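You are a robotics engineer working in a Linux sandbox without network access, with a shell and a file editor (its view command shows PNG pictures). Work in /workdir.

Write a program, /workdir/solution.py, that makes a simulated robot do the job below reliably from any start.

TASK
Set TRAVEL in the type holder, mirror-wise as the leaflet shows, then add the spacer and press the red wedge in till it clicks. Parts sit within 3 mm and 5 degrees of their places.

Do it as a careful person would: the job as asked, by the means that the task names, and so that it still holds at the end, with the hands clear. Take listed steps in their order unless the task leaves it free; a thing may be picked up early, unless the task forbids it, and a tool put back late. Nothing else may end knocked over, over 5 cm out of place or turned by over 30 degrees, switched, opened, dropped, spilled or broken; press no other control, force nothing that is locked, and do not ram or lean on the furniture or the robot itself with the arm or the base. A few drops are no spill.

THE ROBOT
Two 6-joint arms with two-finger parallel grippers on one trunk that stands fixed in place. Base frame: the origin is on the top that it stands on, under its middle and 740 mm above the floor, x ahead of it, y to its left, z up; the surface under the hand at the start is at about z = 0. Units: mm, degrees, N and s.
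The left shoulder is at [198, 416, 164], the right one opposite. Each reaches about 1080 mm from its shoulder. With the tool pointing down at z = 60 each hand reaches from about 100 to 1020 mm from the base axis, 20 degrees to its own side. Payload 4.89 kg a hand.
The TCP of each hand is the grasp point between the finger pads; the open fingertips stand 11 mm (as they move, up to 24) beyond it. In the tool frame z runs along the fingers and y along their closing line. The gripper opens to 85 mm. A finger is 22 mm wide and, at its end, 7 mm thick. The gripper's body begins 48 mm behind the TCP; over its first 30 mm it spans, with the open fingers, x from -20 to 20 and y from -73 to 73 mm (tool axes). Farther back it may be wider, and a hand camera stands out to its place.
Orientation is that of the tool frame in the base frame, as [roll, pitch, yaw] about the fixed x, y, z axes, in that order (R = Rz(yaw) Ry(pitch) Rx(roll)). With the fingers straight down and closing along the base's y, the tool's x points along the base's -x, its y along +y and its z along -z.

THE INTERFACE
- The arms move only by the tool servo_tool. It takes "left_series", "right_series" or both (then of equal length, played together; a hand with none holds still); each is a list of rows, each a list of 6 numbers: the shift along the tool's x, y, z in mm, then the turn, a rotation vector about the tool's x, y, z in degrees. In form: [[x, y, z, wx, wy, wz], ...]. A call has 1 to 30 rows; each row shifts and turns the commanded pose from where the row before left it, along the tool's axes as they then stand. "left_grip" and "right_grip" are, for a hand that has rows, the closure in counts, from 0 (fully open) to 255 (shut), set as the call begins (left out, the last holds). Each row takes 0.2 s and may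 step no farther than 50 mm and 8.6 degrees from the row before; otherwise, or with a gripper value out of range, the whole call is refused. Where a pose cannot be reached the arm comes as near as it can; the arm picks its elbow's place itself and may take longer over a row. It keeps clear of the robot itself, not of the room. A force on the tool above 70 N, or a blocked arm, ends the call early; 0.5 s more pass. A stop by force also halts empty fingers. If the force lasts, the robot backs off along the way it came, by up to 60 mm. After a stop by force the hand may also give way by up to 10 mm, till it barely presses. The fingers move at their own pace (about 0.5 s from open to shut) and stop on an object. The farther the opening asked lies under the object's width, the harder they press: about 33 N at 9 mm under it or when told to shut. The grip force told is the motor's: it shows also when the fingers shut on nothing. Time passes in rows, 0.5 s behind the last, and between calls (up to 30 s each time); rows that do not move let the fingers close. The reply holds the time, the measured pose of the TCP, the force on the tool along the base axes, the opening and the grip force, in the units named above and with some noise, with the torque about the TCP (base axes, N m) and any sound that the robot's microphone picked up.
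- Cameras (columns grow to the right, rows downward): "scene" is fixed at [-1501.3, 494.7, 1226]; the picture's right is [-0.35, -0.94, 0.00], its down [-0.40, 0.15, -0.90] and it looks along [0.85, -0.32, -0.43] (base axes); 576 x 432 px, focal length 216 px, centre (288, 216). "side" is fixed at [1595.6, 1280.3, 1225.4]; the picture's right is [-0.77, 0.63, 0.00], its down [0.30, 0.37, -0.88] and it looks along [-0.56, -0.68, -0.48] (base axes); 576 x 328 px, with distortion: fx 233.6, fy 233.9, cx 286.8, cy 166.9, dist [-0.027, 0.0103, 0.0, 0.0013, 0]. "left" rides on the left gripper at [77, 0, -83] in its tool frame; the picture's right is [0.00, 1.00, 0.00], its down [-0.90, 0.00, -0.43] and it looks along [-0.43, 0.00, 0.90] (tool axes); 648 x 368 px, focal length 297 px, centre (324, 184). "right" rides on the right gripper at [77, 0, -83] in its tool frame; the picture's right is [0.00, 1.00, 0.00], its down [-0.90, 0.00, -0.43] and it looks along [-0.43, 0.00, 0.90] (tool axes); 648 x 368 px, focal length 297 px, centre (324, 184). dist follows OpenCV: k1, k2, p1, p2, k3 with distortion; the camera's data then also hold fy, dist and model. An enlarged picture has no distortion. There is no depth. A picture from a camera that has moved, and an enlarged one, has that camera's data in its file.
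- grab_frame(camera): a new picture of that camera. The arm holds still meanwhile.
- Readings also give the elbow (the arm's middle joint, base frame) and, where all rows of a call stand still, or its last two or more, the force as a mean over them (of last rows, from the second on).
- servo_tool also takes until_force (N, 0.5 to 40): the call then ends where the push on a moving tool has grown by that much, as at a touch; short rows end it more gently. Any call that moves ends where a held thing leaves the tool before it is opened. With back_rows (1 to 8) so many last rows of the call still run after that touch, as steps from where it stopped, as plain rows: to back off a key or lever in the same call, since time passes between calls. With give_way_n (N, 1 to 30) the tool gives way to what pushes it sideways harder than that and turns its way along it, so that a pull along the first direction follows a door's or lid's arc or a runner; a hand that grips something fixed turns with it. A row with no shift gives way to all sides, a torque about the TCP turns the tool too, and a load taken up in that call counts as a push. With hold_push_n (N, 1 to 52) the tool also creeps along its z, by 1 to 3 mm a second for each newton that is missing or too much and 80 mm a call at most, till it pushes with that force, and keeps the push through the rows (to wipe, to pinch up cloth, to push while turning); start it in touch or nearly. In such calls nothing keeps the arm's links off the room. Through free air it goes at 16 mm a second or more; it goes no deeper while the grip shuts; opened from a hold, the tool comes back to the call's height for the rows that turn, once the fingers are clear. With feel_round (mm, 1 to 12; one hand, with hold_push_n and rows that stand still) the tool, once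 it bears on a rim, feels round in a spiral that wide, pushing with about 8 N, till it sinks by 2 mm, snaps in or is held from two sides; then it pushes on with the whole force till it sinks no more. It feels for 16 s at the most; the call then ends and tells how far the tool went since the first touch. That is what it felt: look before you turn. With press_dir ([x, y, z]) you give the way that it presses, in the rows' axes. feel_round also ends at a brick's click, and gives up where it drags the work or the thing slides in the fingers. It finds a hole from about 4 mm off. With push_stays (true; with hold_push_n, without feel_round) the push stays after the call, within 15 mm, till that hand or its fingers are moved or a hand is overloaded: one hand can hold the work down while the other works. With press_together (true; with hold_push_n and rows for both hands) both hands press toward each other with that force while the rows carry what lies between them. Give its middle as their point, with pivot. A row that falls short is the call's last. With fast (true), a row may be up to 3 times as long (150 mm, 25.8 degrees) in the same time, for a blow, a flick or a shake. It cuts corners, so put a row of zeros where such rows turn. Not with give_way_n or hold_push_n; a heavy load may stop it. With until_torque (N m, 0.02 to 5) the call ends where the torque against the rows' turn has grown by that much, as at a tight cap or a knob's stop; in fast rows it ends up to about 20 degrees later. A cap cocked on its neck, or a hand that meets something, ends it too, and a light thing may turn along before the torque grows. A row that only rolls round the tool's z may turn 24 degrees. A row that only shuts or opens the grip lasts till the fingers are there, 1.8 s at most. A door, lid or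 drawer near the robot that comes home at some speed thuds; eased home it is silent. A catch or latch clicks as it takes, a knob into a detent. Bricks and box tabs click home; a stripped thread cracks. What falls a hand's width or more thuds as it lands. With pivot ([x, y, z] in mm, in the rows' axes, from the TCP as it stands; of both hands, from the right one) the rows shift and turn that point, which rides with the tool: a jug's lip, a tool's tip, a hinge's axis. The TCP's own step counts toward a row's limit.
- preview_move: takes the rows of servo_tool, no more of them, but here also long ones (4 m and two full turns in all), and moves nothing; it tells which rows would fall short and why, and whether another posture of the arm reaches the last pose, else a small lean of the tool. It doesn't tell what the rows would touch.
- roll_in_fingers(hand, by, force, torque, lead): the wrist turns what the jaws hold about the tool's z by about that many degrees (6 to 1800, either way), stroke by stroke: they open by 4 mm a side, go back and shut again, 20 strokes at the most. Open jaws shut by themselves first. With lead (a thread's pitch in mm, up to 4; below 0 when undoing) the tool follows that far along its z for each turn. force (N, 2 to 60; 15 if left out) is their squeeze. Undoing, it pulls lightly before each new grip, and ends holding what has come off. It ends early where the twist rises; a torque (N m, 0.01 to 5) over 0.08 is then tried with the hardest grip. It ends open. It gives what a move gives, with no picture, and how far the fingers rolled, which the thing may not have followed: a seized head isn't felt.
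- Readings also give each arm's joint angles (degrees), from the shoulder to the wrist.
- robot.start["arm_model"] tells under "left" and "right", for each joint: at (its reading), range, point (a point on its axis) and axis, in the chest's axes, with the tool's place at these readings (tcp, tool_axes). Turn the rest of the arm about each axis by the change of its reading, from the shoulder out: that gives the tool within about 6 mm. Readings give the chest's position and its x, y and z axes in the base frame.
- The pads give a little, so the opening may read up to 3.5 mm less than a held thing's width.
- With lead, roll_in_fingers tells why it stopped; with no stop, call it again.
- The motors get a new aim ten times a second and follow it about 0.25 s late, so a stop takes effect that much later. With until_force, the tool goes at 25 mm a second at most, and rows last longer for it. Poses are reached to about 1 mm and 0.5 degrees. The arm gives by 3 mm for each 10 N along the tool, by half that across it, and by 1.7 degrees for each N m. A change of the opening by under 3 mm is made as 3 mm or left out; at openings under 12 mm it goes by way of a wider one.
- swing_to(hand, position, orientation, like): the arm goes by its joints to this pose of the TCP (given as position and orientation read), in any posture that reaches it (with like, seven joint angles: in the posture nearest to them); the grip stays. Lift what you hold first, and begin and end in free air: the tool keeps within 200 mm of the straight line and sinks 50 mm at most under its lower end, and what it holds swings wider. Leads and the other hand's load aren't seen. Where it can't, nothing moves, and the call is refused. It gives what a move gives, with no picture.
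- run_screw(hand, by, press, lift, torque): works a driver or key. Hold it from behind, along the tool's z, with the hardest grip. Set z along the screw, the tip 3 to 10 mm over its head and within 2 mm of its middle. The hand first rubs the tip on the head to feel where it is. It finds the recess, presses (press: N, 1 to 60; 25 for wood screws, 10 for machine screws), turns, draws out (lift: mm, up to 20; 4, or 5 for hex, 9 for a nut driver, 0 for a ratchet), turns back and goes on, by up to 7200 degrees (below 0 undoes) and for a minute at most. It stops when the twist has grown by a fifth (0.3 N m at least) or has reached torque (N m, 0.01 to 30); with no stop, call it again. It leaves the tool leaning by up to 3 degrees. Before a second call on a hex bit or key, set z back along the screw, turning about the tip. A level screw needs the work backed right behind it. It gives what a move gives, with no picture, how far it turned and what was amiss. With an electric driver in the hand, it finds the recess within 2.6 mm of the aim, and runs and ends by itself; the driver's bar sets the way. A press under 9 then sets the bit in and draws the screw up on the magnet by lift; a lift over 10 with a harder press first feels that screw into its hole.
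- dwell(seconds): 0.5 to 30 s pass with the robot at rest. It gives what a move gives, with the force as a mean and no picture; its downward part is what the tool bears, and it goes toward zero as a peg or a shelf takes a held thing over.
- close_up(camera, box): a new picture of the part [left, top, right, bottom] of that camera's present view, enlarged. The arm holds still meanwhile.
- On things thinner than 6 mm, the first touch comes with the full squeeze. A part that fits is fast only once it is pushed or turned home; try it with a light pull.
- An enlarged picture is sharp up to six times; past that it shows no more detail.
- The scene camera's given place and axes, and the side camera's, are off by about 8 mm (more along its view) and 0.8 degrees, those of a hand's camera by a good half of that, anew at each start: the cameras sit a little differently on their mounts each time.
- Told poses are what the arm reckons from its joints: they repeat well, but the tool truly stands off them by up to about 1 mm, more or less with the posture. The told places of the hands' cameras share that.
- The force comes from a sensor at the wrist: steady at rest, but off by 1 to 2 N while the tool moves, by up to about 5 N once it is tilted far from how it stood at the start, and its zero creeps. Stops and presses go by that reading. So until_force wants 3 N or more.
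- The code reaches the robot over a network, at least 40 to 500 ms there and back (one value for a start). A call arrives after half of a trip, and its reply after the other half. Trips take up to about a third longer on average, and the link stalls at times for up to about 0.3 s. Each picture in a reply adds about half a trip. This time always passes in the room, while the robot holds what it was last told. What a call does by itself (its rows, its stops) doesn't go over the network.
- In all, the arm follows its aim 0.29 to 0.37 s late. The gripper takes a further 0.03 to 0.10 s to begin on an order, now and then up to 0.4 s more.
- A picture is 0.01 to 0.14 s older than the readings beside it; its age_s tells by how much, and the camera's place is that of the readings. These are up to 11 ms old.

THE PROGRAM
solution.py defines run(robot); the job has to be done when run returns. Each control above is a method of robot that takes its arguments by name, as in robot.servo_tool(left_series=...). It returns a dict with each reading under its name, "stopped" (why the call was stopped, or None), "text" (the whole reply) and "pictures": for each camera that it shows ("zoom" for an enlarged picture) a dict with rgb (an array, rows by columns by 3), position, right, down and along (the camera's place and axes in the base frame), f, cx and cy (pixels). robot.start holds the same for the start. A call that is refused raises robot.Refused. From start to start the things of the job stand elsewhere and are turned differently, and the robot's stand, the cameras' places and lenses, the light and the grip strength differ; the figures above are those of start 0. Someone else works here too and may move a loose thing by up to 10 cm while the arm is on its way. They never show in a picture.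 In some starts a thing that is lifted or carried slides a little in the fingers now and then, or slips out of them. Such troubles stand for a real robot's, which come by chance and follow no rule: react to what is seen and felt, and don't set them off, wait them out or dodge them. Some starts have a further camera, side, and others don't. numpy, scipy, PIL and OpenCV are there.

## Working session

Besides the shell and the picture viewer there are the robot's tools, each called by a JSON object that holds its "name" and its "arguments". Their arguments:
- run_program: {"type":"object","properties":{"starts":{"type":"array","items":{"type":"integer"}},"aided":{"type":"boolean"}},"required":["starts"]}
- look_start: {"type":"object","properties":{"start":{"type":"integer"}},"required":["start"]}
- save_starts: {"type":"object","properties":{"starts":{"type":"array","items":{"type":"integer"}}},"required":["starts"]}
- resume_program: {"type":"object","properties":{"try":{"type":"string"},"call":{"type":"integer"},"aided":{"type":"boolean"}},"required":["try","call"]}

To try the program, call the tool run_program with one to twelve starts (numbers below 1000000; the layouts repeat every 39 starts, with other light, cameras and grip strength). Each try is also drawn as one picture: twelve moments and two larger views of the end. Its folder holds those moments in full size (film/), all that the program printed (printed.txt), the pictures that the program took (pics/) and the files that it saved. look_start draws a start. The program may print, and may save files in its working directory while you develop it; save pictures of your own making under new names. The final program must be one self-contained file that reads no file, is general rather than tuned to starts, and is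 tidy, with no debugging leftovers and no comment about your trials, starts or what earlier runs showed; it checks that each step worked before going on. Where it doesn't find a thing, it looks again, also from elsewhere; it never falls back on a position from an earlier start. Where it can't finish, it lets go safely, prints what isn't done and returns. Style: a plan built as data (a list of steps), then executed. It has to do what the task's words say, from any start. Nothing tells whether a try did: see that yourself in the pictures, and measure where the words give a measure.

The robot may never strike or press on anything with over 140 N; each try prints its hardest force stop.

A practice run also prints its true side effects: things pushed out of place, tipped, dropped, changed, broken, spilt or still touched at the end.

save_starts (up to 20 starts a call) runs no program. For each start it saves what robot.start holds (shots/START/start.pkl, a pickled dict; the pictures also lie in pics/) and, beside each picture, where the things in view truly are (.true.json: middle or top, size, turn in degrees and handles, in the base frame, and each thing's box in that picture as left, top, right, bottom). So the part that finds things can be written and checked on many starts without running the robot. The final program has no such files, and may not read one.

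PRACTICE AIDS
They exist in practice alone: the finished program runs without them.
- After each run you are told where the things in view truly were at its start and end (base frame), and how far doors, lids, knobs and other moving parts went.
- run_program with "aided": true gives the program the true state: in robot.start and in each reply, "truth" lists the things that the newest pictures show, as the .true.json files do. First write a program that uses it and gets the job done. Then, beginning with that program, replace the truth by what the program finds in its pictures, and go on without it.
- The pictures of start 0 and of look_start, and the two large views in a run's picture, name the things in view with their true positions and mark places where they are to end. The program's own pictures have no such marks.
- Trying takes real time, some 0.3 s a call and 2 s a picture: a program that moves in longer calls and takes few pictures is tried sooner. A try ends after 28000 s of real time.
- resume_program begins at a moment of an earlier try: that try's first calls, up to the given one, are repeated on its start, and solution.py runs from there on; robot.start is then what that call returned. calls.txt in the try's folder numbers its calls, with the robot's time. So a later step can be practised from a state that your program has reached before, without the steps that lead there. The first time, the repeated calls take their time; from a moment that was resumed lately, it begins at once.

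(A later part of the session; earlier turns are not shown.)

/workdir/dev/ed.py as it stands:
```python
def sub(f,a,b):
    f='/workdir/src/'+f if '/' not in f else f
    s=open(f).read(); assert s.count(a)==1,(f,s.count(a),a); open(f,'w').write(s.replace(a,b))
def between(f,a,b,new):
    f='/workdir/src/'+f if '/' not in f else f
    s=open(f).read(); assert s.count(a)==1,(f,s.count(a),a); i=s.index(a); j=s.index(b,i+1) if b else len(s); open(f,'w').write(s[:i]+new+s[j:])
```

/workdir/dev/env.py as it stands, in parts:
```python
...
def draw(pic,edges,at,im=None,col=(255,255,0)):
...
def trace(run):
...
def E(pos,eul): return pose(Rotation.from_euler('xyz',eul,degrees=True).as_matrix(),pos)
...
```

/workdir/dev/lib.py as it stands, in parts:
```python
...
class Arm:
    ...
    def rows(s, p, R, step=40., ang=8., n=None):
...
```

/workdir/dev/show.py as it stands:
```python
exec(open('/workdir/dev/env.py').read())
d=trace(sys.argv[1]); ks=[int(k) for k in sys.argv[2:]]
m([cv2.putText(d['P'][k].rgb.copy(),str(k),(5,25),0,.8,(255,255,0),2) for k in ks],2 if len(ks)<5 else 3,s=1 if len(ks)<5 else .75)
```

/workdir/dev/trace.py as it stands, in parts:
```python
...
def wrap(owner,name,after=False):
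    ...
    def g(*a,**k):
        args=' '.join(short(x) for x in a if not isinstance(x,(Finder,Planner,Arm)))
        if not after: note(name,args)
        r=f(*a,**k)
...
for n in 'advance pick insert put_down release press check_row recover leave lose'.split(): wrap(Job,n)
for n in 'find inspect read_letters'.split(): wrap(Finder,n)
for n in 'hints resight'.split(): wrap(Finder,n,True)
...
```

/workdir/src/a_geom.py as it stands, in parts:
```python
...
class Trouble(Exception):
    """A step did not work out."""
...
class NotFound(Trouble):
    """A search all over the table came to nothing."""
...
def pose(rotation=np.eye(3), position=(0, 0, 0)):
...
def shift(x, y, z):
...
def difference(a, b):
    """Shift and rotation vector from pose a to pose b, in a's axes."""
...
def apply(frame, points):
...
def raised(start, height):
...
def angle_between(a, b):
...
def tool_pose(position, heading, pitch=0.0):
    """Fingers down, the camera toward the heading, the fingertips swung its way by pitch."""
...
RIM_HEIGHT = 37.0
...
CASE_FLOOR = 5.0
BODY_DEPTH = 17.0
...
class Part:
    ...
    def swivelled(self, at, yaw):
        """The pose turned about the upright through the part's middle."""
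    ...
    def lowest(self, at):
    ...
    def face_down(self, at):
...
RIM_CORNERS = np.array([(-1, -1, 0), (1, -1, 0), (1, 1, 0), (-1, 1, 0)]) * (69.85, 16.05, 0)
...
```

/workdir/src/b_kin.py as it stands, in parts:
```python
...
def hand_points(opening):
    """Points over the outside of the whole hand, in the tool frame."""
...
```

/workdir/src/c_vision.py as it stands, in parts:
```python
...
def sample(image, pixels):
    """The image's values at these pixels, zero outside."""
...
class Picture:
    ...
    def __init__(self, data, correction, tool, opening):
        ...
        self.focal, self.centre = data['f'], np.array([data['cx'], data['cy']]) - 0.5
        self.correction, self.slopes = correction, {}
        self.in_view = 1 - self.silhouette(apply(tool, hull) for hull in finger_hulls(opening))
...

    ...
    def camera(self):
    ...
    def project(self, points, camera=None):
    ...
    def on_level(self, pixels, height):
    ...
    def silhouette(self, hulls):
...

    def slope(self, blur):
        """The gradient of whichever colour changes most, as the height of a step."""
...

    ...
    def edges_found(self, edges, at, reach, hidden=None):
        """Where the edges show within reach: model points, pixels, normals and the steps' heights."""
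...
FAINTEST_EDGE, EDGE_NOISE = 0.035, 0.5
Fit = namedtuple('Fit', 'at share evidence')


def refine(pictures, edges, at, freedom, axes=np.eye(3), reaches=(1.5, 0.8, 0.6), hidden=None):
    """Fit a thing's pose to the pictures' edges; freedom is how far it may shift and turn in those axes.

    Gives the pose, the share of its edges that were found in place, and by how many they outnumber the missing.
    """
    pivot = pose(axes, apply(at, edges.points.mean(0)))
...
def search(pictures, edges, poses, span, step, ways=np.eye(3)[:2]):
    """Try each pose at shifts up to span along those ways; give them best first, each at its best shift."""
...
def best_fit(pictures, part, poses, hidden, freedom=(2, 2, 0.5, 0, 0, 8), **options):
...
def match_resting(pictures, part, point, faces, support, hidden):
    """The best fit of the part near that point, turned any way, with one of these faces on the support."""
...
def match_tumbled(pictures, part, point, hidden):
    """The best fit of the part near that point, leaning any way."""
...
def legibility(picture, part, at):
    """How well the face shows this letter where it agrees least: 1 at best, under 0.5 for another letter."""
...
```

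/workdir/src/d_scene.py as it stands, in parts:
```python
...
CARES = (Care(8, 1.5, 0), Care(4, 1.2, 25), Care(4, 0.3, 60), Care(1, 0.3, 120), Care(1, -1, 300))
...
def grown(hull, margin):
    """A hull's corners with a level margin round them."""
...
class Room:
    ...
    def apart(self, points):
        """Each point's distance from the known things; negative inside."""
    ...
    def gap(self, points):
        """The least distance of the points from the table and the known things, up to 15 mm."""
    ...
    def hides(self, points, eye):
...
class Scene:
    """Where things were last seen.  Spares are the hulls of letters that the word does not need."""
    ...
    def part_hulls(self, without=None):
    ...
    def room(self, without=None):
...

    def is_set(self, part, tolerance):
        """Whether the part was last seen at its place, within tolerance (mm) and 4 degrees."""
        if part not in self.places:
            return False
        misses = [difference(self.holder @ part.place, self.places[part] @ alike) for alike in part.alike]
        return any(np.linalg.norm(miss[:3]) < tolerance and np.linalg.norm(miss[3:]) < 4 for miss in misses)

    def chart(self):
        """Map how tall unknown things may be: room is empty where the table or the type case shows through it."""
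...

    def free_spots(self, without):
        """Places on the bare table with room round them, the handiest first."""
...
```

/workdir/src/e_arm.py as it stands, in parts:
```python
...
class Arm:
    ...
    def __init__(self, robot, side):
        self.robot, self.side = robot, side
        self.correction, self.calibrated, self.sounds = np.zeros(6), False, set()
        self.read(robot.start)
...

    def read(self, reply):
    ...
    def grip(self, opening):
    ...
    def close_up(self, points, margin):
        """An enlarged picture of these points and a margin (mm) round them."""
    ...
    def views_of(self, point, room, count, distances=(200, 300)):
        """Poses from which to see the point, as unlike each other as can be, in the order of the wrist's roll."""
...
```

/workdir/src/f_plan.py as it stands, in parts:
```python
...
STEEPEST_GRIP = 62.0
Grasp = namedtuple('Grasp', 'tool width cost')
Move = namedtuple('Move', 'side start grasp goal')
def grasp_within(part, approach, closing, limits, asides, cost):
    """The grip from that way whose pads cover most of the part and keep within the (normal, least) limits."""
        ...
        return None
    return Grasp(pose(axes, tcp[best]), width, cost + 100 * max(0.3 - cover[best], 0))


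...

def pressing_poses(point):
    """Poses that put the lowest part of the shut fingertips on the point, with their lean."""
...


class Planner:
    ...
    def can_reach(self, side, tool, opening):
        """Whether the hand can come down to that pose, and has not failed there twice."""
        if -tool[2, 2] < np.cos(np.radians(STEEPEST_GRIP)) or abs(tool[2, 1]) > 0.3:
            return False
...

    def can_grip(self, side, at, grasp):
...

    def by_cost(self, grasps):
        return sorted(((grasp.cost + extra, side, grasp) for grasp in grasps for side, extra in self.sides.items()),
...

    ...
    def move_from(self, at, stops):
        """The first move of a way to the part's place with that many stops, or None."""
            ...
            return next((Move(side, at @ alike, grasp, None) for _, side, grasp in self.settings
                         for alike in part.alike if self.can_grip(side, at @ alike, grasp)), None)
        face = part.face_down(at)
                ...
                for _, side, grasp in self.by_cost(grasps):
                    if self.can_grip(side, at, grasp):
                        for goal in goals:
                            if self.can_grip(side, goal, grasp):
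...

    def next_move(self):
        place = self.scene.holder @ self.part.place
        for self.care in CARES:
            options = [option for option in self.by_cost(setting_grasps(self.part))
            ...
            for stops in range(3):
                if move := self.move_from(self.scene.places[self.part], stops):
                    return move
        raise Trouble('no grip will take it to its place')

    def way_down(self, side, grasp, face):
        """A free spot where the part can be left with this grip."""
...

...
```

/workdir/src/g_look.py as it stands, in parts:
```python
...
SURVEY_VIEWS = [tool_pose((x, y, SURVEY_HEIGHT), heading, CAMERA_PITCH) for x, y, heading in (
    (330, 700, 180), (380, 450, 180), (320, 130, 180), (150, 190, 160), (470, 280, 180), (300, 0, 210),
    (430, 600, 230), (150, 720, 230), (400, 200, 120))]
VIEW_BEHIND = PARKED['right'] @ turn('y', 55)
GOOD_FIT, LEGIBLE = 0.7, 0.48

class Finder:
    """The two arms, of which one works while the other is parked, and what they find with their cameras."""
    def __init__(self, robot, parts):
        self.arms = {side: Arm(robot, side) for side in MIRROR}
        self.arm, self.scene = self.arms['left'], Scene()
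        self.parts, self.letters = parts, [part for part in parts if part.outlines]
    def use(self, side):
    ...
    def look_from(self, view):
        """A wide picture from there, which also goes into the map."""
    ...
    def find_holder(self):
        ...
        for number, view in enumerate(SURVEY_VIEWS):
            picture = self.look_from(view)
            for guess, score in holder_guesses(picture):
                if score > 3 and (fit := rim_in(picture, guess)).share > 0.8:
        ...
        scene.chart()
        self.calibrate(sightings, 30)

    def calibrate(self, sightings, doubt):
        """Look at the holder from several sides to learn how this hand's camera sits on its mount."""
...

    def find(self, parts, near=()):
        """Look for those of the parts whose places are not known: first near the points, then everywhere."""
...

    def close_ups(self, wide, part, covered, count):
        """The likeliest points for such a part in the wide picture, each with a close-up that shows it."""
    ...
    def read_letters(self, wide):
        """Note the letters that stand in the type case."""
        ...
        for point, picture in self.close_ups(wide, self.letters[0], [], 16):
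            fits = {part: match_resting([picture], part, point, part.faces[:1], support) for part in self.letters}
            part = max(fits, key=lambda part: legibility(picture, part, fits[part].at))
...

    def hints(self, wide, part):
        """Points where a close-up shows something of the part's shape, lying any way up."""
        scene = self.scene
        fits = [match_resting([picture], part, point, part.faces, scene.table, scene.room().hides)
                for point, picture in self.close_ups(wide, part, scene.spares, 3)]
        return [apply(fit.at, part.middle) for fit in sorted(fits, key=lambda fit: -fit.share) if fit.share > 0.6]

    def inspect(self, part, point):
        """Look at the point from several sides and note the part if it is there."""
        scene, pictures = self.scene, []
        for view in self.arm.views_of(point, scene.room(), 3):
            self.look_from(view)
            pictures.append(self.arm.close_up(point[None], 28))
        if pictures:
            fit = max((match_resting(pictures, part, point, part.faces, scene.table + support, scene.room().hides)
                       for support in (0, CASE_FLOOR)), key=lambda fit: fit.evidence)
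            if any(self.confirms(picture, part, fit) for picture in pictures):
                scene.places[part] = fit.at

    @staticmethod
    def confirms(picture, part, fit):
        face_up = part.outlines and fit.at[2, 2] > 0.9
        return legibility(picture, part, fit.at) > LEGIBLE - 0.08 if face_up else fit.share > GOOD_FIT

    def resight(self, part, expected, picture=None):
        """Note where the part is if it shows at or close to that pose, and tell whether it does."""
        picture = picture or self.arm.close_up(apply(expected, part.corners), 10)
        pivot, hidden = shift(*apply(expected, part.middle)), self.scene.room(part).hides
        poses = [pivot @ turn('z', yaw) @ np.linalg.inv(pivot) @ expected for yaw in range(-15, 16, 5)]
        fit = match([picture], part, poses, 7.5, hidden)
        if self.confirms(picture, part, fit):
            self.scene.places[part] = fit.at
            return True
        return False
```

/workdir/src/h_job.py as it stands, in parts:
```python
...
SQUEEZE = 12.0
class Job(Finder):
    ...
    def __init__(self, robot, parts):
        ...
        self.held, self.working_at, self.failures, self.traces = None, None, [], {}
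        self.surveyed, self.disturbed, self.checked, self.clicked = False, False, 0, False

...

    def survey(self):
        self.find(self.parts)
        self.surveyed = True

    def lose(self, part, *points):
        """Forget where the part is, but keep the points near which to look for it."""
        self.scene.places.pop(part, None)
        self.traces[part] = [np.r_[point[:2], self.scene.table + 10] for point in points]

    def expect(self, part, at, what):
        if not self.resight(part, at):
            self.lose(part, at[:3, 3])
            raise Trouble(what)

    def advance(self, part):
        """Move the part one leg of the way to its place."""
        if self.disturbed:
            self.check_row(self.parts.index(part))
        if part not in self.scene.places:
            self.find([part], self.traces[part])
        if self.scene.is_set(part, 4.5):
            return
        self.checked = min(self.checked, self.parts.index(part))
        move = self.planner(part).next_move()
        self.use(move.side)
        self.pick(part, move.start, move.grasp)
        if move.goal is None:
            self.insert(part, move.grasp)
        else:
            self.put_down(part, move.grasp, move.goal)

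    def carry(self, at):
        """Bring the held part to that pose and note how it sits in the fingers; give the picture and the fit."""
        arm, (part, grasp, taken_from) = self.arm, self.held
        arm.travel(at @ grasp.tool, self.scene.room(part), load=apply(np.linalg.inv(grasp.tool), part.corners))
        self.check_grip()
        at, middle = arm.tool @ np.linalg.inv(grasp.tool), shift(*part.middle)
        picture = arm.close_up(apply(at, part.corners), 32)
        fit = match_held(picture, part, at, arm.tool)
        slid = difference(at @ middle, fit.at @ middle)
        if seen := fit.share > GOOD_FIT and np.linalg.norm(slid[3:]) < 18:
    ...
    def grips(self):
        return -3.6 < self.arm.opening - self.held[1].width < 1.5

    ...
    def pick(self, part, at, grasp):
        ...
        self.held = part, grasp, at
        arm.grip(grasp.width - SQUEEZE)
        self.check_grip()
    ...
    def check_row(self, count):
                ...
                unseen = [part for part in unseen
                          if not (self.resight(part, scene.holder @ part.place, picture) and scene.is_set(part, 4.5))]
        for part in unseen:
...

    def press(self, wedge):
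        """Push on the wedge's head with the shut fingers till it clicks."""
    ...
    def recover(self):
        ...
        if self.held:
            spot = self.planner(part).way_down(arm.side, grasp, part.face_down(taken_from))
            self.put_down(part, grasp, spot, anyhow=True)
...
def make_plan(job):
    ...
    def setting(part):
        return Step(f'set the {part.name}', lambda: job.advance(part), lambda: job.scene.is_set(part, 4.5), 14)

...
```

```bash
cd /workdir && cp -r src /tmp/src_bak_$(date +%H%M) && cat > /tmp/e1.py <<'EOF'
import sys; sys.path.insert(0,'dev')
from ed import *
# ---- scene
sub('d_scene.py','''    def is_set(self, part, tolerance):
        """Whether the part was last seen at its place, within tolerance (mm) and 4 degrees."""
        if part not in self.places:
            return False
        misses = [difference(self.holder @ part.place, self.places[part] @ alike) for alike in part.alike]
        return any(np.linalg.norm(miss[:3]) < tolerance and np.linalg.norm(miss[3:]) < 4 for miss in misses)
''','''    def is_set(self, part, at=None, along=4.5):
        """Whether the part, as last seen or at that pose, stands in the channel within so far of its place."""
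        at = self.places.get(part) if at is None else at
        return at is not None and any(
            np.all(np.abs(difference(self.holder @ part.place, at @ alike)) < (along, 2.5, 2.5, 4, 4, 4))
            for alike in part.alike)
''')
# ---- looking
between('g_look.py','    def find(self, parts, near=()):','    def close_ups(','''    def survey(self):
        """Look over the table till all the parts are found."""
        scene = self.scene
        for view in SURVEY_VIEWS[1:] + SURVEY_VIEWS[:1]:
            if missing := [part for part in self.parts if part not in scene.places]:
                wide = self.look_from(view)
                if missing[0].outlines:
                    self.read_letters(wide)
                hints = [(part, hint) for part in missing if not part.outlines for hint in self.hints(wide, part)]
                scene.chart()
                for part, (share, point) in hints:
                    if share > GOOD_HINT and part not in scene.places:
                        self.inspect(part, point)
        for part in self.parts:
            if part not in scene.places:
                self.find(part, [])
        scene.chart()
        self.surveyed = True

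    def find(self, part, near):
        """Look for a part that is not where it was: first near those points, then everywhere."""
        tried = []
        for point in self.leads(part, near):
            if all(np.linalg.norm(point - other) > 7 for other in tried):
                tried.append(point)
                if self.inspect(part, point):
                    return self.scene.chart()
        raise NotFound(f'the {part.name} is not to be seen')

    def leads(self, part, near):
        """Points at which the part may be, the likeliest first; the arm looks about for them as they are wanted."""
        scene = self.scene

        def from_views(views):
            for side, view in views:
                self.use(side)
                hints = self.hints(self.look_from(view), part)
                faint.extend(point for share, point in hints if share <= GOOD_HINT)
                yield from (point for share, point in hints if share > GOOD_HINT)

        faint = []
        yield from from_views([(self.arm.side, view) for point in near
                               for view in self.arm.views_of(point, scene.room(), 2, [300])])
        yield from self.changes_at_holder()
        yield from sorted(faint, key=lambda point: cdist([point], near).min())[:4]
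        faint = []
        yield from from_views(('left', view) for view in SURVEY_VIEWS)
        yield from faint
        for spare in list(scene.spares) if part.outlines else []:
            others = scene.spares = [hull for hull in scene.spares if hull is not spare]
            yield spare.mean(0)
            scene.spares = others + [spare]

    def changes_at_holder(self):
        """The middles of unknown things that have come to lie on or by the holder since it was empty."""
        scene, arm = self.scene, self.arm
        points = apply(scene.holder, np.moveaxis(np.mgrid[-110:190:2, -80:80:2, -36:40:2], 0, -1))
        known = [grown(hull, 1.5) for hull in scene.part_hulls() + scene.spares]
        changed, unchanged = np.zeros((2, *points.shape[:3]))
        for view, before in arm.empty_holder:
            picture = self.look_from(view)
            new, pixels = picture.differs_from(before, scene.holder[:3, 3]), picture.project(points)
            told = (sample(picture.in_view * (1 - picture.silhouette(known)), pixels) > 0.5)
            told &= ~scene.room().hides(points.reshape(-1, 3), picture.camera[:3, 3]).reshape(told.shape)
            changed += told * sample(new, pixels)
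            unchanged += told * (1 - sample(new, pixels))
        free = scene.room().apart(points.reshape(-1, 3)).reshape(changed.shape) > 0
        mass = ndimage.uniform_filter(free * (changed - 2 * unchanged).clip(0), 7)
        peaks = (mass == ndimage.maximum_filter(mass, 11)) & (mass > 0.6)
        return points[peaks][np.argsort(-mass[peaks])][:4]

''')
between('g_look.py','    def hints(self, wide, part):','','''    def hints(self, wide, part):
        """Points where the colours suggest the part, each with how well its shape fits there, the best first."""
        scene, hints = self.scene, []
        for point, picture in self.close_ups(wide, part, scene.spares, 3):
            fit = match_resting([picture], part, point, part.faces, scene.table, scene.room().hides)
            hints.append((fit.share, apply(fit.at, part.middle) if fit.share > GOOD_HINT else point))
        return sorted(hints, key=lambda hint: -hint[0])

    def inspect(self, part, point):
        """Look at the point from several sides, note the part if it is there, and tell whether it is."""
        scene, pictures, hidden = self.scene, [], self.scene.room().hides
        for view in self.arm.views_of(point, scene.room(), 4):
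            self.look_from(view)
            pictures.append(self.arm.close_up(point[None], 28))
        if not pictures:
            return False
        fit = max((match_resting(pictures, part, point, part.faces, scene.table + support, hidden)
                   for support in (0, CASE_FLOOR)), key=lambda fit: fit.evidence)
        if fit.share < 0.8:
            fit = max(fit, match_tumbled(pictures, part, point, hidden), key=lambda fit: fit.evidence)
        if found := any(self.confirms(picture, part, fit) for picture in pictures):
            scene.places[part] = fit.at
        return found

    @staticmethod
    def confirms(picture, part, fit):
        face_up = part.outlines and fit.at[2, 2] > 0.9
        return legibility(picture, part, fit.at) > LEGIBLE - 0.08 if face_up else fit.share > GOOD_FIT

    def resight(self, part, expected, picture=None):
        """Note where the part is if it shows at or close to that pose, and tell whether it does."""
        scene, hidden = self.scene, self.scene.room(part).hides
        picture = picture or self.arm.close_up(apply(expected, part.corners), 10)
        if scene.is_set(part, expected, along=np.inf):
            poses = search([picture], part.edges, [expected], 5, 1.25, scene.holder[None, :3, 0])
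            fit = best_fit([picture], part, [expected] + poses, hidden, (2, 0.5, 0.3, 0, 0, 1), axes=scene.holder[:3, :3])
        else:
            poses = [part.swivelled(expected, yaw) for yaw in range(-15, 16, 5)]
            poses = [expected] + search([picture], part.edges, poses, 7.5, 1.25)[:3]
            fit = best_fit([picture], part, poses, hidden)
        if found := self.confirms(picture, part, fit):
            scene.places[part] = fit.at
        return found


''')
sub('g_look.py',"GOOD_FIT, LEGIBLE = 0.7, 0.48","GOOD_FIT, GOOD_HINT, LEGIBLE = 0.65, 0.55, 0.48")
sub('g_look.py',"self.arm, self.scene = self.arms['left'], Scene()","self.arm, self.scene, self.surveyed = self.arms['left'], Scene(), False")
sub('g_look.py',"part.faces[:1], support) for part in self.letters}","part.faces[:1], support, None) for part in self.letters}")
sub('g_look.py',"""                self.look_from(view)
                picture = arm.close_up(apply(scene.holder, RIM_CORNERS), 22)""","""                arm.empty_holder.append((view, self.look_from(view)))
                picture = arm.close_up(apply(scene.holder, RIM_CORNERS), 22)""")
sub('e_arm.py',"self.correction, self.calibrated, self.sounds = np.zeros(6), False, set()","self.correction, self.calibrated, self.empty_holder, self.sounds = np.zeros(6), False, [], set()")
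EOF
python /tmp/e1.py; grep -n "hidden" src/c_vision.py | head -30; ls runs | tail -5; python dev/show.py 025_start19 8 10 12 14
```

```text
91:    def edges_found(self, edges, at, reach, hidden=None):
94:        if hidden and len(shown):
95:            keep = ~hidden(apply(at, edges.points[shown]), self.camera[:3, 3])
109:    def faces_found(self, part, at, hidden):
115:                pixels = self.project(points[self.shows(points) & ~hidden(points, eye)])
125:def refine(pictures, edges, at, freedom, axes=np.eye(3), reaches=(1.5, 0.8, 0.6), hidden=None):
143:        found = [picture.edges_found(edges, pivot @ twist(values) @ local, reach, hidden) for picture in pictures]
261:def judged(pictures, part, fit, hidden):
263:    faces = [face for picture in pictures for face in picture.faces_found(part, fit.at, hidden)]
274:def best_fit(pictures, part, poses, hidden, freedom=(2, 2, 0.5, 0, 0, 8), **options):
275:    return max((judged(pictures, part, refine(pictures, part.edges, at, freedom, hidden=hidden, **options), hidden)
279:def match_resting(pictures, part, point, faces, support, hidden):
286:    return best_fit(pictures, part, poses, hidden)
289:def match_tumbled(pictures, part, point, hidden):
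296:    fits = [refine(pictures, part.body_edges, at, (4, 4, 4, 12, 12, 12), reaches=(3, 2, 1.2, 0.8), hidden=hidden)
298:    fit = max((judged(pictures, part, fit, hidden) for fit in fits), key=lambda fit: fit.evidence)
301:    return best_fit(pictures, part, variants, hidden, (2, 2, 2, 6, 6, 6))
025_start27
025_start32
025_start35
026_start35
027_start32
```

View /tmp/m0.png

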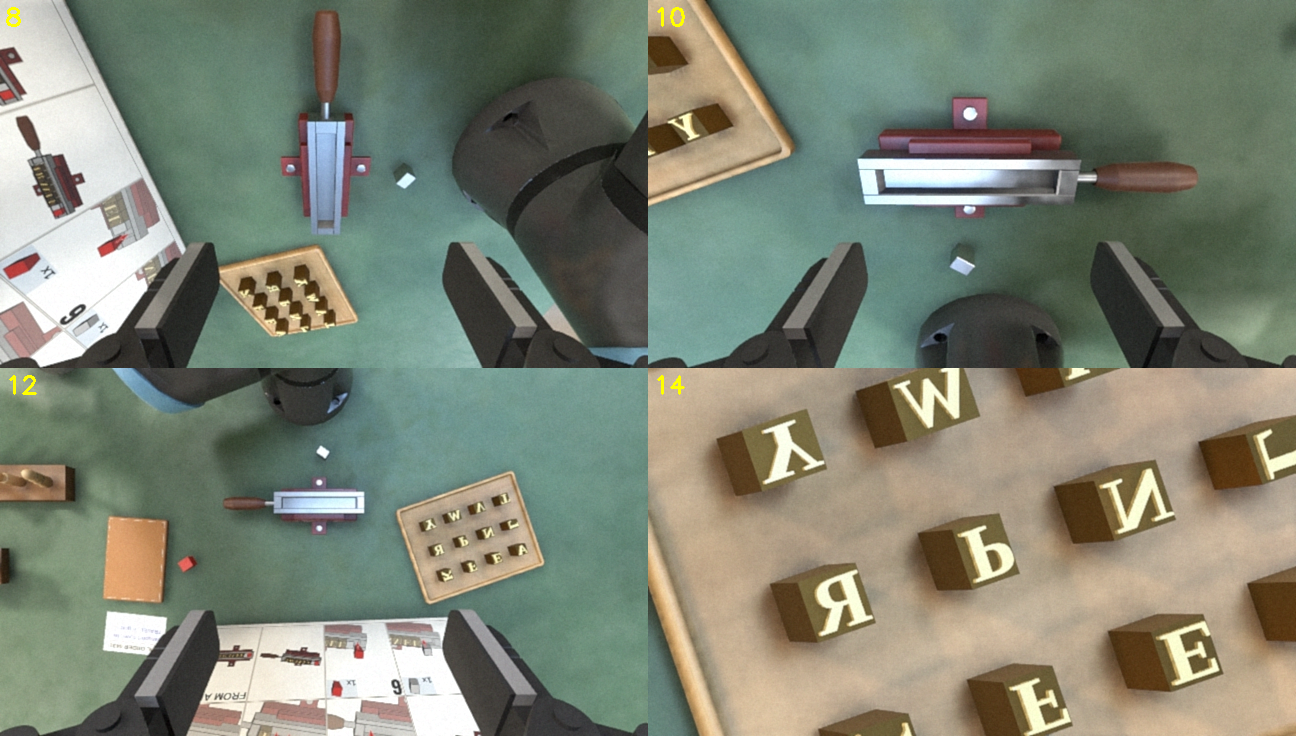

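```bash
cd /workdir && cat > /tmp/e2.py <<'EOF'
import sys; sys.path.insert(0,'dev')
from ed import *
sub('g_look.py',"""                arm.empty_holder.append((view, self.look_from(view)))
""","""                self.look_from(view)
""")
sub('e_arm.py',"self.correction, self.calibrated, self.empty_holder, self.sounds = np.zeros(6), False, [], set()","self.correction, self.calibrated, self.sounds = np.zeros(6), False, set()")
sub('g_look.py',"""        self.calibrate(sightings, 30)
""","""        self.calibrate(sightings, 30)
        self.empty_holder = scene.pictures[-4:]
""")
sub('g_look.py',"self.arm, self.scene, self.surveyed = self.arms['left'], Scene(), False","self.arm, self.scene, self.empty_holder, self.surveyed = self.arms['left'], Scene(), [], False")
between('g_look.py','    def changes_at_holder(self):','    def close_ups(','''    def changes_at_holder(self):
        """Points where something unknown has come to lie on or by the holder since it was empty."""
        self.use('left')
        return self.scene.new_things([(before, self.look_from(before.tool)) for before in self.empty_holder])

''')
sub('d_scene.py','''    def free_spots(self, without):''','''    def new_things(self, pairs):
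        """The middles of unknown things round the holder, from pairs of an earlier and a present picture."""
        grid = apply(self.holder, np.moveaxis(np.mgrid[-110:190:2.5, -80:80:2.5, -36:40:2.5], 0, -1))
        points, room = grid.reshape(-1, 3), self.room()
        known = [grown(hull, 1.5) for hull in self.part_hulls() + self.spares]
        votes = np.zeros(len(points))
        for before, now in pairs:
            changed = now.changes(before, self.holder[2, 3] - 15)
            votes += sample((3 * changed - 2) * now.in_view * (1 - now.silhouette(known)), now.project(points))
        mass = ndimage.gaussian_filter((votes.clip(0) * (room.apart(points) > 0)).reshape(grid.shape[:3]), 2.5)
        peaks = (mass == ndimage.maximum_filter(mass, 9)) & (mass > 0.4)
        return grid[peaks][np.argsort(-mass[peaks])][:4]

    def free_spots(self, without):''')
sub('c_vision.py',"self.correction, self.slopes = correction, {}","self.correction, self.tool, self.slopes = correction, tool, {}")
sub('c_vision.py','''    def slope(self, blur):''','''    def changes(self, before, height):
        """Where the picture differs from an earlier one from the same place."""
        pixels = np.dstack(np.indices(self.in_view.shape)[::-1])
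        then = sample(cv2.blur(before.tone, (3, 3)), before.project(self.on_level(pixels, height)))
        now = cv2.blur(self.tone, (3, 3))
        return np.maximum(now - cv2.dilate(then, None), cv2.erode(then, None) - now).max(-1) > 0.15

    def slope(self, blur):''')
sub('g_look.py',"part.faces[:1], support, None) for part in self.letters}","part.faces[:1], support) for part in self.letters}")
sub('c_vision.py',"def match_resting(pictures, part, point, faces, support, hidden):","def match_resting(pictures, part, point, faces, support, hidden=in_the_open):")
sub('c_vision.py',"reaches=(1.5, 0.8, 0.6), hidden=None):","reaches=(1.5, 0.8, 0.6), hidden=in_the_open):")
sub('c_vision.py','''    def edges_found(self, edges, at, reach, hidden=None):''','''    def edges_found(self, edges, at, reach, hidden):''')
sub('c_vision.py','''        if hidden and len(shown):
            keep = ~hidden(apply(at, edges.points[shown]), self.camera[:3, 3])
            shown, pixels, normals = shown[keep], pixels[keep], normals[keep]
''','''        keep = ~hidden(apply(at, edges.points[shown]), self.camera[:3, 3])
        shown, pixels, normals = shown[keep], pixels[keep], normals[keep]
''')
sub('c_vision.py','''Fit = namedtuple('Fit', 'at share evidence')

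''','''Fit = namedtuple('Fit', 'at share evidence')


def in_the_open(points, eye):
    """Which of the points are hidden where nothing stands about: none."""
    return np.zeros(len(points), bool)

''')
# ---- planning
sub('f_plan.py',"Grasp = namedtuple('Grasp', 'tool width cost')","Grasp = namedtuple('Grasp', 'tool width narrowest cost')")
sub('f_plan.py',"    return Grasp(pose(axes, tcp[best]), width, cost + 100 * max(0.3 - cover[best], 0))",
"""    square = any(closing @ face > 0.999 for face in part.closings)
    narrowest = width if square else min(part.width, BODY_DEPTH)
    return Grasp(pose(axes, tcp[best]), width, narrowest, cost + 100 * max(0.3 - cover[best], 0))""")
sub('f_plan.py','''def pressing_poses(point):''','''def pinches(part, at, floors):
    """Grips from any side, square with the part or not, whose pads stay above one of those heights."""
    headings = [np.degrees(np.arctan2(*(at[:2, :3] @ closing)[::-1])) + 90 for closing in part.closings]
    for heading, pitch, floor in itertools.product(headings + list(range(0, 360, 15)), (0, 25, -25, 45, -45), floors):
        _, closing, approach = tool_pose((0, 0, 0), heading, pitch)[:3, :3].T @ at[:3, :3]
        if (width := np.ptp(part.corners @ closing)) < 30:
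            for aside in (0, 7, -7):
                skew = min(angle_between(closing, face) for face in part.closings)
                if grasp := grasp_within(part, approach, closing, [(at[2, :3], floor - at[2, 3])], [aside],
                                         2 * skew + abs(pitch) / 2 + abs(aside)):
                    yield grasp


def pressing_poses(point):''')
sub('f_plan.py',"if (width := np.ptp(part.corners @ closing)) < 30:","if np.ptp(part.corners @ closing) < 30:")
sub('f_plan.py',"abs(tool[2, 1]) > 0.3","abs(tool[2, 1]) > 0.15")
sub('f_plan.py','''    def by_cost(self, grasps):''','''    def can_take(self, side, at, grasp):
        """Whether the hand gets at the part there, and the shutting fingers catch nothing else."""
        shut = apply(at @ grasp.tool, hand_points(round(grasp.width - 3)))
        return self.room.gap(shut) > -0.5 and self.can_grip(side, at, grasp)

    def by_cost(self, grasps):''')
sub('f_plan.py',"for alike in part.alike if self.can_grip(side, at @ alike, grasp)), None)","for alike in part.alike if self.can_take(side, at @ alike, grasp)), None)")
sub('f_plan.py',"""                    if self.can_grip(side, at, grasp):
                        for goal in goals:""","""                    if self.can_take(side, at, grasp):
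                        for goal in goals:""")
sub('f_plan.py','''    def next_move(self):
        place = self.scene.holder @ self.part.place
''','''    def move_clear(self, at):
        """A move that takes the part, just as it lies, out of a tight place to a free spot, or None."""
        part, table = self.part, self.scene.table
        floors = [height + self.care.gap + 0.3 for height in (part.lowest(at), table + 8, table + RIM_HEIGHT)
                  if height > part.lowest(at) - 0.1]
        for _, side, grasp in self.by_cost(pinches(part, at, floors)):
            if self.can_take(side, at, grasp) and (goal := self.spot_for(side, grasp, at)) is not None:
                return Move(side, at, grasp, goal)
        return None

    def spot_for(self, side, grasp, at):
        """A pose on a free spot, leaning as this one does, where the part can be left with that grip; or None."""
        level = raised(at, self.scene.table - self.part.lowest(at))
        goals = (shift(*(spot - at[:2, 3]), 0) @ self.part.swivelled(level, yaw)
                 for spot in self.spots for yaw in range(0, 360, 30))
        return next((goal for goal in goals if self.can_grip(side, goal, grasp)), None)

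    def next_move(self):
        at, place = self.scene.places[self.part], self.scene.holder @ self.part.place
''')
sub('f_plan.py','''                if move := self.move_from(self.scene.places[self.part], stops):
                    return move
''','''                if move := self.move_from(at, stops):
                    return move
            if self.care is not CARES[0] and self.room.apart(apply(at, self.part.corners)).min() < 25:
                if move := self.move_clear(at):
                    return move
''')
between('f_plan.py','    def way_down(self, side, grasp, face):','    def press(','''    def way_down(self, side, grasp, at):
        """A free spot where the part that was taken at that pose can be left again."""
        for self.care in CARES:
            if (goal := self.spot_for(side, grasp, at)) is not None:
                return goal
        raise Trouble('there is no room to put it down')

''')
# ---- job
sub('h_job.py','''    def survey(self):
        self.find(self.parts)
        self.surveyed = True

''','')
sub('h_job.py',"self.surveyed, self.disturbed, self.checked, self.clicked = False, False, 0, False","self.disturbed, self.checked, self.clicked = False, 0, False")
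sub('h_job.py',"""            self.find([part], self.traces[part])
        if self.scene.is_set(part, 4.5):""","""            self.find(part, self.traces[part])
        if self.scene.is_set(part):""")
sub('h_job.py',"return -3.6 < self.arm.opening - self.held[1].width < 1.5","return self.held[1].narrowest - 3.6 < self.arm.opening < self.held[1].width + 1.5")
sub('h_job.py',"arm.grip(grasp.width - SQUEEZE)","arm.grip(grasp.narrowest - SQUEEZE)")
sub('h_job.py',"scene.is_set(part, 4.5))]","scene.is_set(part))]")
sub('h_job.py',"way_down(arm.side, grasp, part.face_down(taken_from))","way_down(arm.side, grasp, taken_from)")
sub('h_job.py',"lambda: job.advance(part), lambda: job.scene.is_set(part, 4.5), 14)","lambda: job.advance(part), lambda: job.clicked or job.scene.is_set(part), 30)")
EOF
python /tmp/e2.py && sed -i "s/for n in 'find inspect read_letters'.split(): wrap(Finder,n)/for n in 'find inspect read_letters'.split(): wrap(Finder,n)\nwrap(Scene,'new_things',True)/; s/if not isinstance(x,(Finder,Planner,Arm))/if not isinstance(x,(Finder,Planner,Arm,Scene))/" dev/trace.py && ./build.sh dev/trace.py; grep -n "check_row" runs/025_start19/log.txt; grep -n "confirms pic11[0-9]" runs/025_start19/log.txt | cut -c1-220
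```

```text
built
224: 175.7 check_row 0
524: 514.2 check_row 6
632: 603.7 check_row 7
725: 675.2 check_row 8
701: 657.4      confirms pic110 wedge Fit([270.7 496.   26.1][  0.    0.  -89.5] 0.98 50)  True [-2.06  0.12  0.2   0.    0.    0.53]
707: 660.9      confirms pic111 wedge Fit([270.3 495.4  26.2][  0.    0.  -90.5] 1.00 57)  True [-1.53 -0.33  0.28  0.    0.   -0.47]
729: 681.6      confirms pic112 T Fit([271.  390.7  25.9][  0.    0.  -91.2] 0.72 34) leg 0.56 True [-1.5   0.4  -0.01  0.    0.   -1.17]
731: 681.6      confirms pic112 R Fit([270.7 406.5  25.9][  0.    0.  -90.7] 0.84 56) leg 0.82 True [-1.46  0.17  0.01  0.    0.   -0.68]
733: 681.6      confirms pic112 A Fit([270.2 422.9  25.9][  0.    0.  -91.4] 0.71 34) leg 0.75 True [-1.21 -0.38  0.02  0.    0.   -1.34]
735: 681.7      confirms pic112 V Fit([270.4 439.1  26. ][  0.    0.  -89.2] 0.74 35) leg 0.74 True [-1.04 -0.19  0.07  0.    0.    0.88]
737: 681.7      confirms pic112 E Fit([270.4 454.4  26. ][  0.    0.  -91.1] 0.76 45) leg 0.77 True [-0.97 -0.18  0.09  0.    0.   -1.02]
739: 681.7      confirms pic112 L Fit([270.5 468.8  26. ][  0.    0.  -90.9] 0.65 26) leg 0.75 True [-0.79 -0.12  0.09  0.    0.   -0.82]
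741: 681.8      confirms pic112 spacer Fit([270.6 481.2  25.9][  0.    0.  -85.7] 0.83 28)  True [-0.01 -0.04 -0.    0.    0.    4.37]
743: 681.8      confirms pic112 wedge Fit([270.2 495.9  25.9][  0.    0.  -88.8] 0.97 38)  True [-2.03 -0.39  0.02  0.    0.    1.23]
747: 685.5      confirms pic113 spacer Fit([269.9 482.3  25.9][  0.    0.  -89.7] 0.66 12)  False [-1.16 -0.67  0.04  0.    0.    0.29]
751: 688.6      confirms pic114 spacer Fit([271.4 473.1  25.9][  0.    0.  -87.4] 0.67 9)  False [ 8.06  0.83 -0.03  0.    0.    2.61]
755: 691.7      confirms pic115 spacer Fit([269.5 481.9  25.8][  0.    0.  -88.7] 0.65 12)  False [-0.72 -1.17 -0.06  0.    0.    1.34]
```

```bash
cd /workdir && cat > dev/t_resight.py <<'EOF'
exec(open('/workdir/dev/env.py').read())
import re
num=r'\[([^\]]*)\]\[([^\]]*)\]'
def fl(s): return [float(x) for x in s.split()]
def scene_of(d,call):
    s=pickle.loads(d['snaps'][call]); sc=Scene()
    sc.holder,sc.spares,sc.case,sc.heights,sc.bare=[s[k] for k in 'holder spares case heights bare'.split()]
    sc.places={PN[k]:v for k,v in s['places'].items()}; return sc
def cases(pattern):
  for f in sorted(glob.glob('runs/%s/log.txt'%pattern)):
    run=f.split('/')[1]; d=trace(run)
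    if 'snaps' not in d: continue
    call=None; last=None
    for n,l in enumerate(open(f)):
        if mm:=re.search(r'STEP .* call (\d+)',l):
            if int(mm[1]) in d['snaps']: call=int(mm[1])
        if mm:=re.search(r'confirms pic(\d+) (\w+) Fit\('+num+r' ([\d.]+) (\S+)\) (leg \S+)? ?(True|False)',l): last=mm
        if mm:=re.search(r'resight (\w+) '+num,l):
            yield run,n+1,d['P'][int(last[1])],int(last[1]),PN[mm[1]],E(fl(mm[2]),fl(mm[3])),E(fl(last[3]),fl(last[4])),float(last[5]),last[8]=='True',scene_of(d,call)
if __name__=='__main__' and len(sys.argv)>1:
  F=Finder.__new__(Finder); got=[]
  _c=Finder.confirms
  def c(picture,part,fit): got.append(fit); return _c(picture,part,fit)
  F.confirms=c; N=0; rows=[]
  for run,line,pic,k,part,exp,old,share,ok,sc in cases(sys.argv[1]):
    F.scene=sc; r=F.resight(part,exp,pic); fit=got[-1]; dd=difference(old,fit.at); N+=1
    inch=sc.is_set(part,exp,np.inf); rows.append((part.name,inch,fit.share,r,fit.at[2,2]>.9))
    if r!=ok or not r or np.linalg.norm(dd[:3])>1.2 or np.linalg.norm(dd[3:])>3:
        print(run,line,'pic',k,part.name,'chan' if inch else 'up' if exp[2,2]>.9 else 'lying','old %.2f'%share,ok,'new %.2f'%fit.share,fit.evidence,r,'leg %.2f'%legibility(pic,part,fit.at) if part.outlines else '','vs exp',difference(exp,fit.at).round(1))
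  print(N)
  for name in ('spacer','wedge'):
    for inch in (0,1): print(name,inch,np.sort([r[2] for r in rows if r[0]==name and r[1]==inch]).round(2)[:14])
EOF
time python dev/t_resight.py '02[45]*'
```

```text
024_start0 477 pic 90 spacer up old 0.68 False new 0.69 29 True  vs exp [ 0.7  0.6 -0.1  0.   0.   1.9]
024_start0 820 pic 142 wedge chan old 0.83 True new 0.74 6 True  vs exp [ 0.4 -0.1  0.   0.   0.   0.2]
024_start10 497 pic 73 L chan old 0.56 False new 0.81 56 True leg 0.78 vs exp [ 0.7  0.1  0.   0.   0.  -0. ]
024_start13 402 pic 67 spacer chan old 0.68 False new 0.94 42 True  vs exp [ 0.5  0.1 -0.1  0.   0.  -0.1]
024_start13 491 pic 76 A chan old 0.32 False new 0.77 51 True leg 0.70 vs exp [-0.4  0.3 -0.   0.   0.   0.3]
024_start13 499 pic 76 spacer chan old 0.69 False new 0.92 41 True  vs exp [ 0.3  0.2 -0.   0.   0.   0.1]
024_start24 491 pic 96 V lying old 1.00 True new 0.50 10 False leg 0.00 vs exp [-0.2 -0.2 -0.   0.  -0.1 -0. ]
024_start24 1017 pic 175 spacer up old 0.26 False new 0.26 -18 False  vs exp [-4.2  5.4  0.   0.   0.  -2.1]
024_start24 1120 pic 192 T chan old 0.00 False new 0.00 -inf False leg 0.00 vs exp [0. 0. 0. 0. 0. 0.]
024_start24 1122 pic 192 R chan old 0.00 False new 0.00 -inf False leg 0.00 vs exp [0. 0. 0. 0. 0. 0.]
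024_start24 1124 pic 192 A chan old 0.00 False new 0.00 -inf False leg 0.00 vs exp [0. 0. 0. 0. 0. 0.]
024_start24 1126 pic 192 V chan old 1.00 False new 1.00 17 False leg 0.00 vs exp [-0.5 -0.  -0.   0.   0.   0. ]
024_start7 502 pic 74 L chan old 0.61 False new 0.94 72 True leg 0.77 vs exp [ 0.3  0.1 -0.   0.   0.   0. ]
024_start7 510 pic 75 L chan old 0.66 True new 0.79 42 True leg 0.76 vs exp [0.7 0.4 0.  0.  0.  0. ]
025_start1 420 pic 82 spacer chan old 0.91 True new 0.98 50 True  vs exp [-0.  -0.3 -0.   0.   0.   0.1]
025_start1 464 pic 86 spacer up old 0.75 True new 0.69 29 True  vs exp [ 0.1 -0.2 -0.   0.   0.   0.7]
025_start1 482 pic 87 L chan old 0.41 False new 0.28 -38 False leg 0.00 vs exp [ 0.3  0.2 -0.   0.   0.  -0.1]
025_start1 486 pic 88 L chan old 0.33 False new 0.34 -28 False leg 0.00 vs exp [5.  0.1 0.  0.  0.  0.1]
025_start1 490 pic 89 L chan old 0.32 False new 0.30 -33 False leg 0.00 vs exp [-0.5  0.8  0.2  0.   0.  -0.3]
025_start1 494 pic 90 L chan old 0.33 False new 0.29 -39 False leg 0.00 vs exp [-0.5 -0.8  0.2  0.   0.   0.3]
025_start10 484 pic 74 A chan old 0.32 False new 0.78 53 True leg 0.74 vs exp [-0.   0.5 -0.1  0.   0.  -0. ]
025_start19 742 pic 112 spacer chan old 0.83 True new 0.96 41 True  vs exp [ 0.1 -0.1 -0.   0.   0.   0.1]
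025_start19 748 pic 113 spacer chan old 0.66 False new 0.84 26 True  vs exp [-0.3 -0.1 -0.   0.   0.   0.1]
025_start19 752 pic 114 spacer chan old 0.67 False new 0.76 17 True  vs exp [-0.9  0.2  0.   0.   0.   0. ]
025_start19 756 pic 115 spacer chan old 0.65 False new 0.78 30 True  vs exp [-0.5 -0.1  0.   0.   0.   0.1]
025_start23 265 pic 52 R up old 0.66 False new 0.66 39 False leg 0.02 vs exp [-0.3 -1.7 -0.3  0.   0.   0. ]
025_start23 294 pic 61 R up old 0.00 False new 0.06 -112 False leg 0.00 vs exp [-2.4  4.3 -0.   0.   0.  -4.2]
025_start23 824 pic 149 L up old 0.52 False new 0.70 35 False leg 0.00 vs exp [ 0.9  0.2 -0.   0.   0.  -0.4]
025_start24 242 pic 48 T up old 0.00 False new 0.00 -inf False leg 0.00 vs exp [-0.  0.  0.  0.  0. -0.]
025_start24 443 pic 89 R up old 0.34 False new 0.34 -27 False leg 0.00 vs exp [ 4.8 -1.4 -0.   0.   0.  -0.7]
025_start24 489 pic 100 R lying old 0.68 False new 0.68 46 True leg 0.00 vs exp [ 0.2  0.3  0.   0.1  0.  -0. ]
025_start24 520 pic 110 R lying old 0.68 False new 0.69 48 True leg 0.00 vs exp [ 0.1 -0.2  0.5 -0.3 -0.   0. ]
025_start24 602 pic 126 R up old 0.65 False new 0.66 40 False leg 0.00 vs exp [ 1.2 -0.6  0.5  0.   0.  -0.4]
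025_start24 663 pic 139 R lying old 0.65 False new 0.65 38 True leg 0.00 vs exp [ 0.2  0.7 -2.1 -0.2 -0.   0. ]
025_start27 359 pic 82 R up old 0.46 False new 0.46 -9 False leg 0.00 vs exp [ 0.5  0.4 -0.1  0.   0.  -1.1]
025_start32 545 pic 82 L chan old 0.65 False new 0.82 58 True leg 0.73 vs exp [ 0.3  0.4 -0.1  0.   0.   0.1]
545
spacer 0 [0.26 0.69 0.69 0.77 0.8  0.85 0.85 0.85 0.87 0.87 0.88 0.89 0.89 0.91]
spacer 1 [0.76 0.78 0.8  0.84 0.87 0.89 0.9  0.9  0.91 0.91 0.92 0.94 0.94 0.95]
wedge 0 [0.78 0.82 0.82 0.82 0.82 0.82 0.84 0.86 0.86 0.86 0.87 0.89 0.89 0.91]
wedge 1 [0.67 0.74 0.87 0.88 0.89 0.92 0.94 0.96 0.96 0.96 0.97 0.97 0.97 0.98]/workdir/src/c_vision.py:120: RuntimeWarning: Mean of empty slice.
  if angle_between(at[:3, :3] @ face, unit(eye - points.mean(0))) < 66:
numpy/_core/_methods.py:136: RuntimeWarning: invalid value encountered in divide
  ret = um.true_divide(

real	0m40.470s
user	0m38.363s
sys	0m2.076s
```

```bash
cd /workdir && cat > /tmp/t2.py <<'EOF'
exec(open('/workdir/dev/t_resight.py').read().split("if __name__")[0])
print([(p.name,[len(x[1]) for x in p.plain]) for p in PS])
want={('024_start24',96),('025_start23',52),('025_start23',149),('025_start24',100),('025_start24',126),('025_start27',82),('025_start24',139),('024_start0',142),('025_start24',89)}
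ims=[]
for run,line,pic,k,part,exp,old,share,ok,sc in cases('02[45]*'):
    if (run,k) in want: ims.append(cv2.putText(draw(pic,part.edges,old),run+' %d %s'%(k,part.name),(5,25),0,.8,(255,255,0),2))
m(ims,3,s=.8)
EOF
python /tmp/t2.py
```

```text
[('T', [72, 117, 117, 104, 0]), ('R', [81, 117, 117, 117, 0]), ('A', [81, 117, 117, 117, 0]), ('V', [72, 117, 117, 104, 0]), ('E', [72, 117, 117, 104, 0]), ('L', [63, 117, 117, 91, 0]), ('spacer', [54, 99, 0, 99, 66, 0]), ('wedge', [27, 117, 54, 117, 63, 0])]
```

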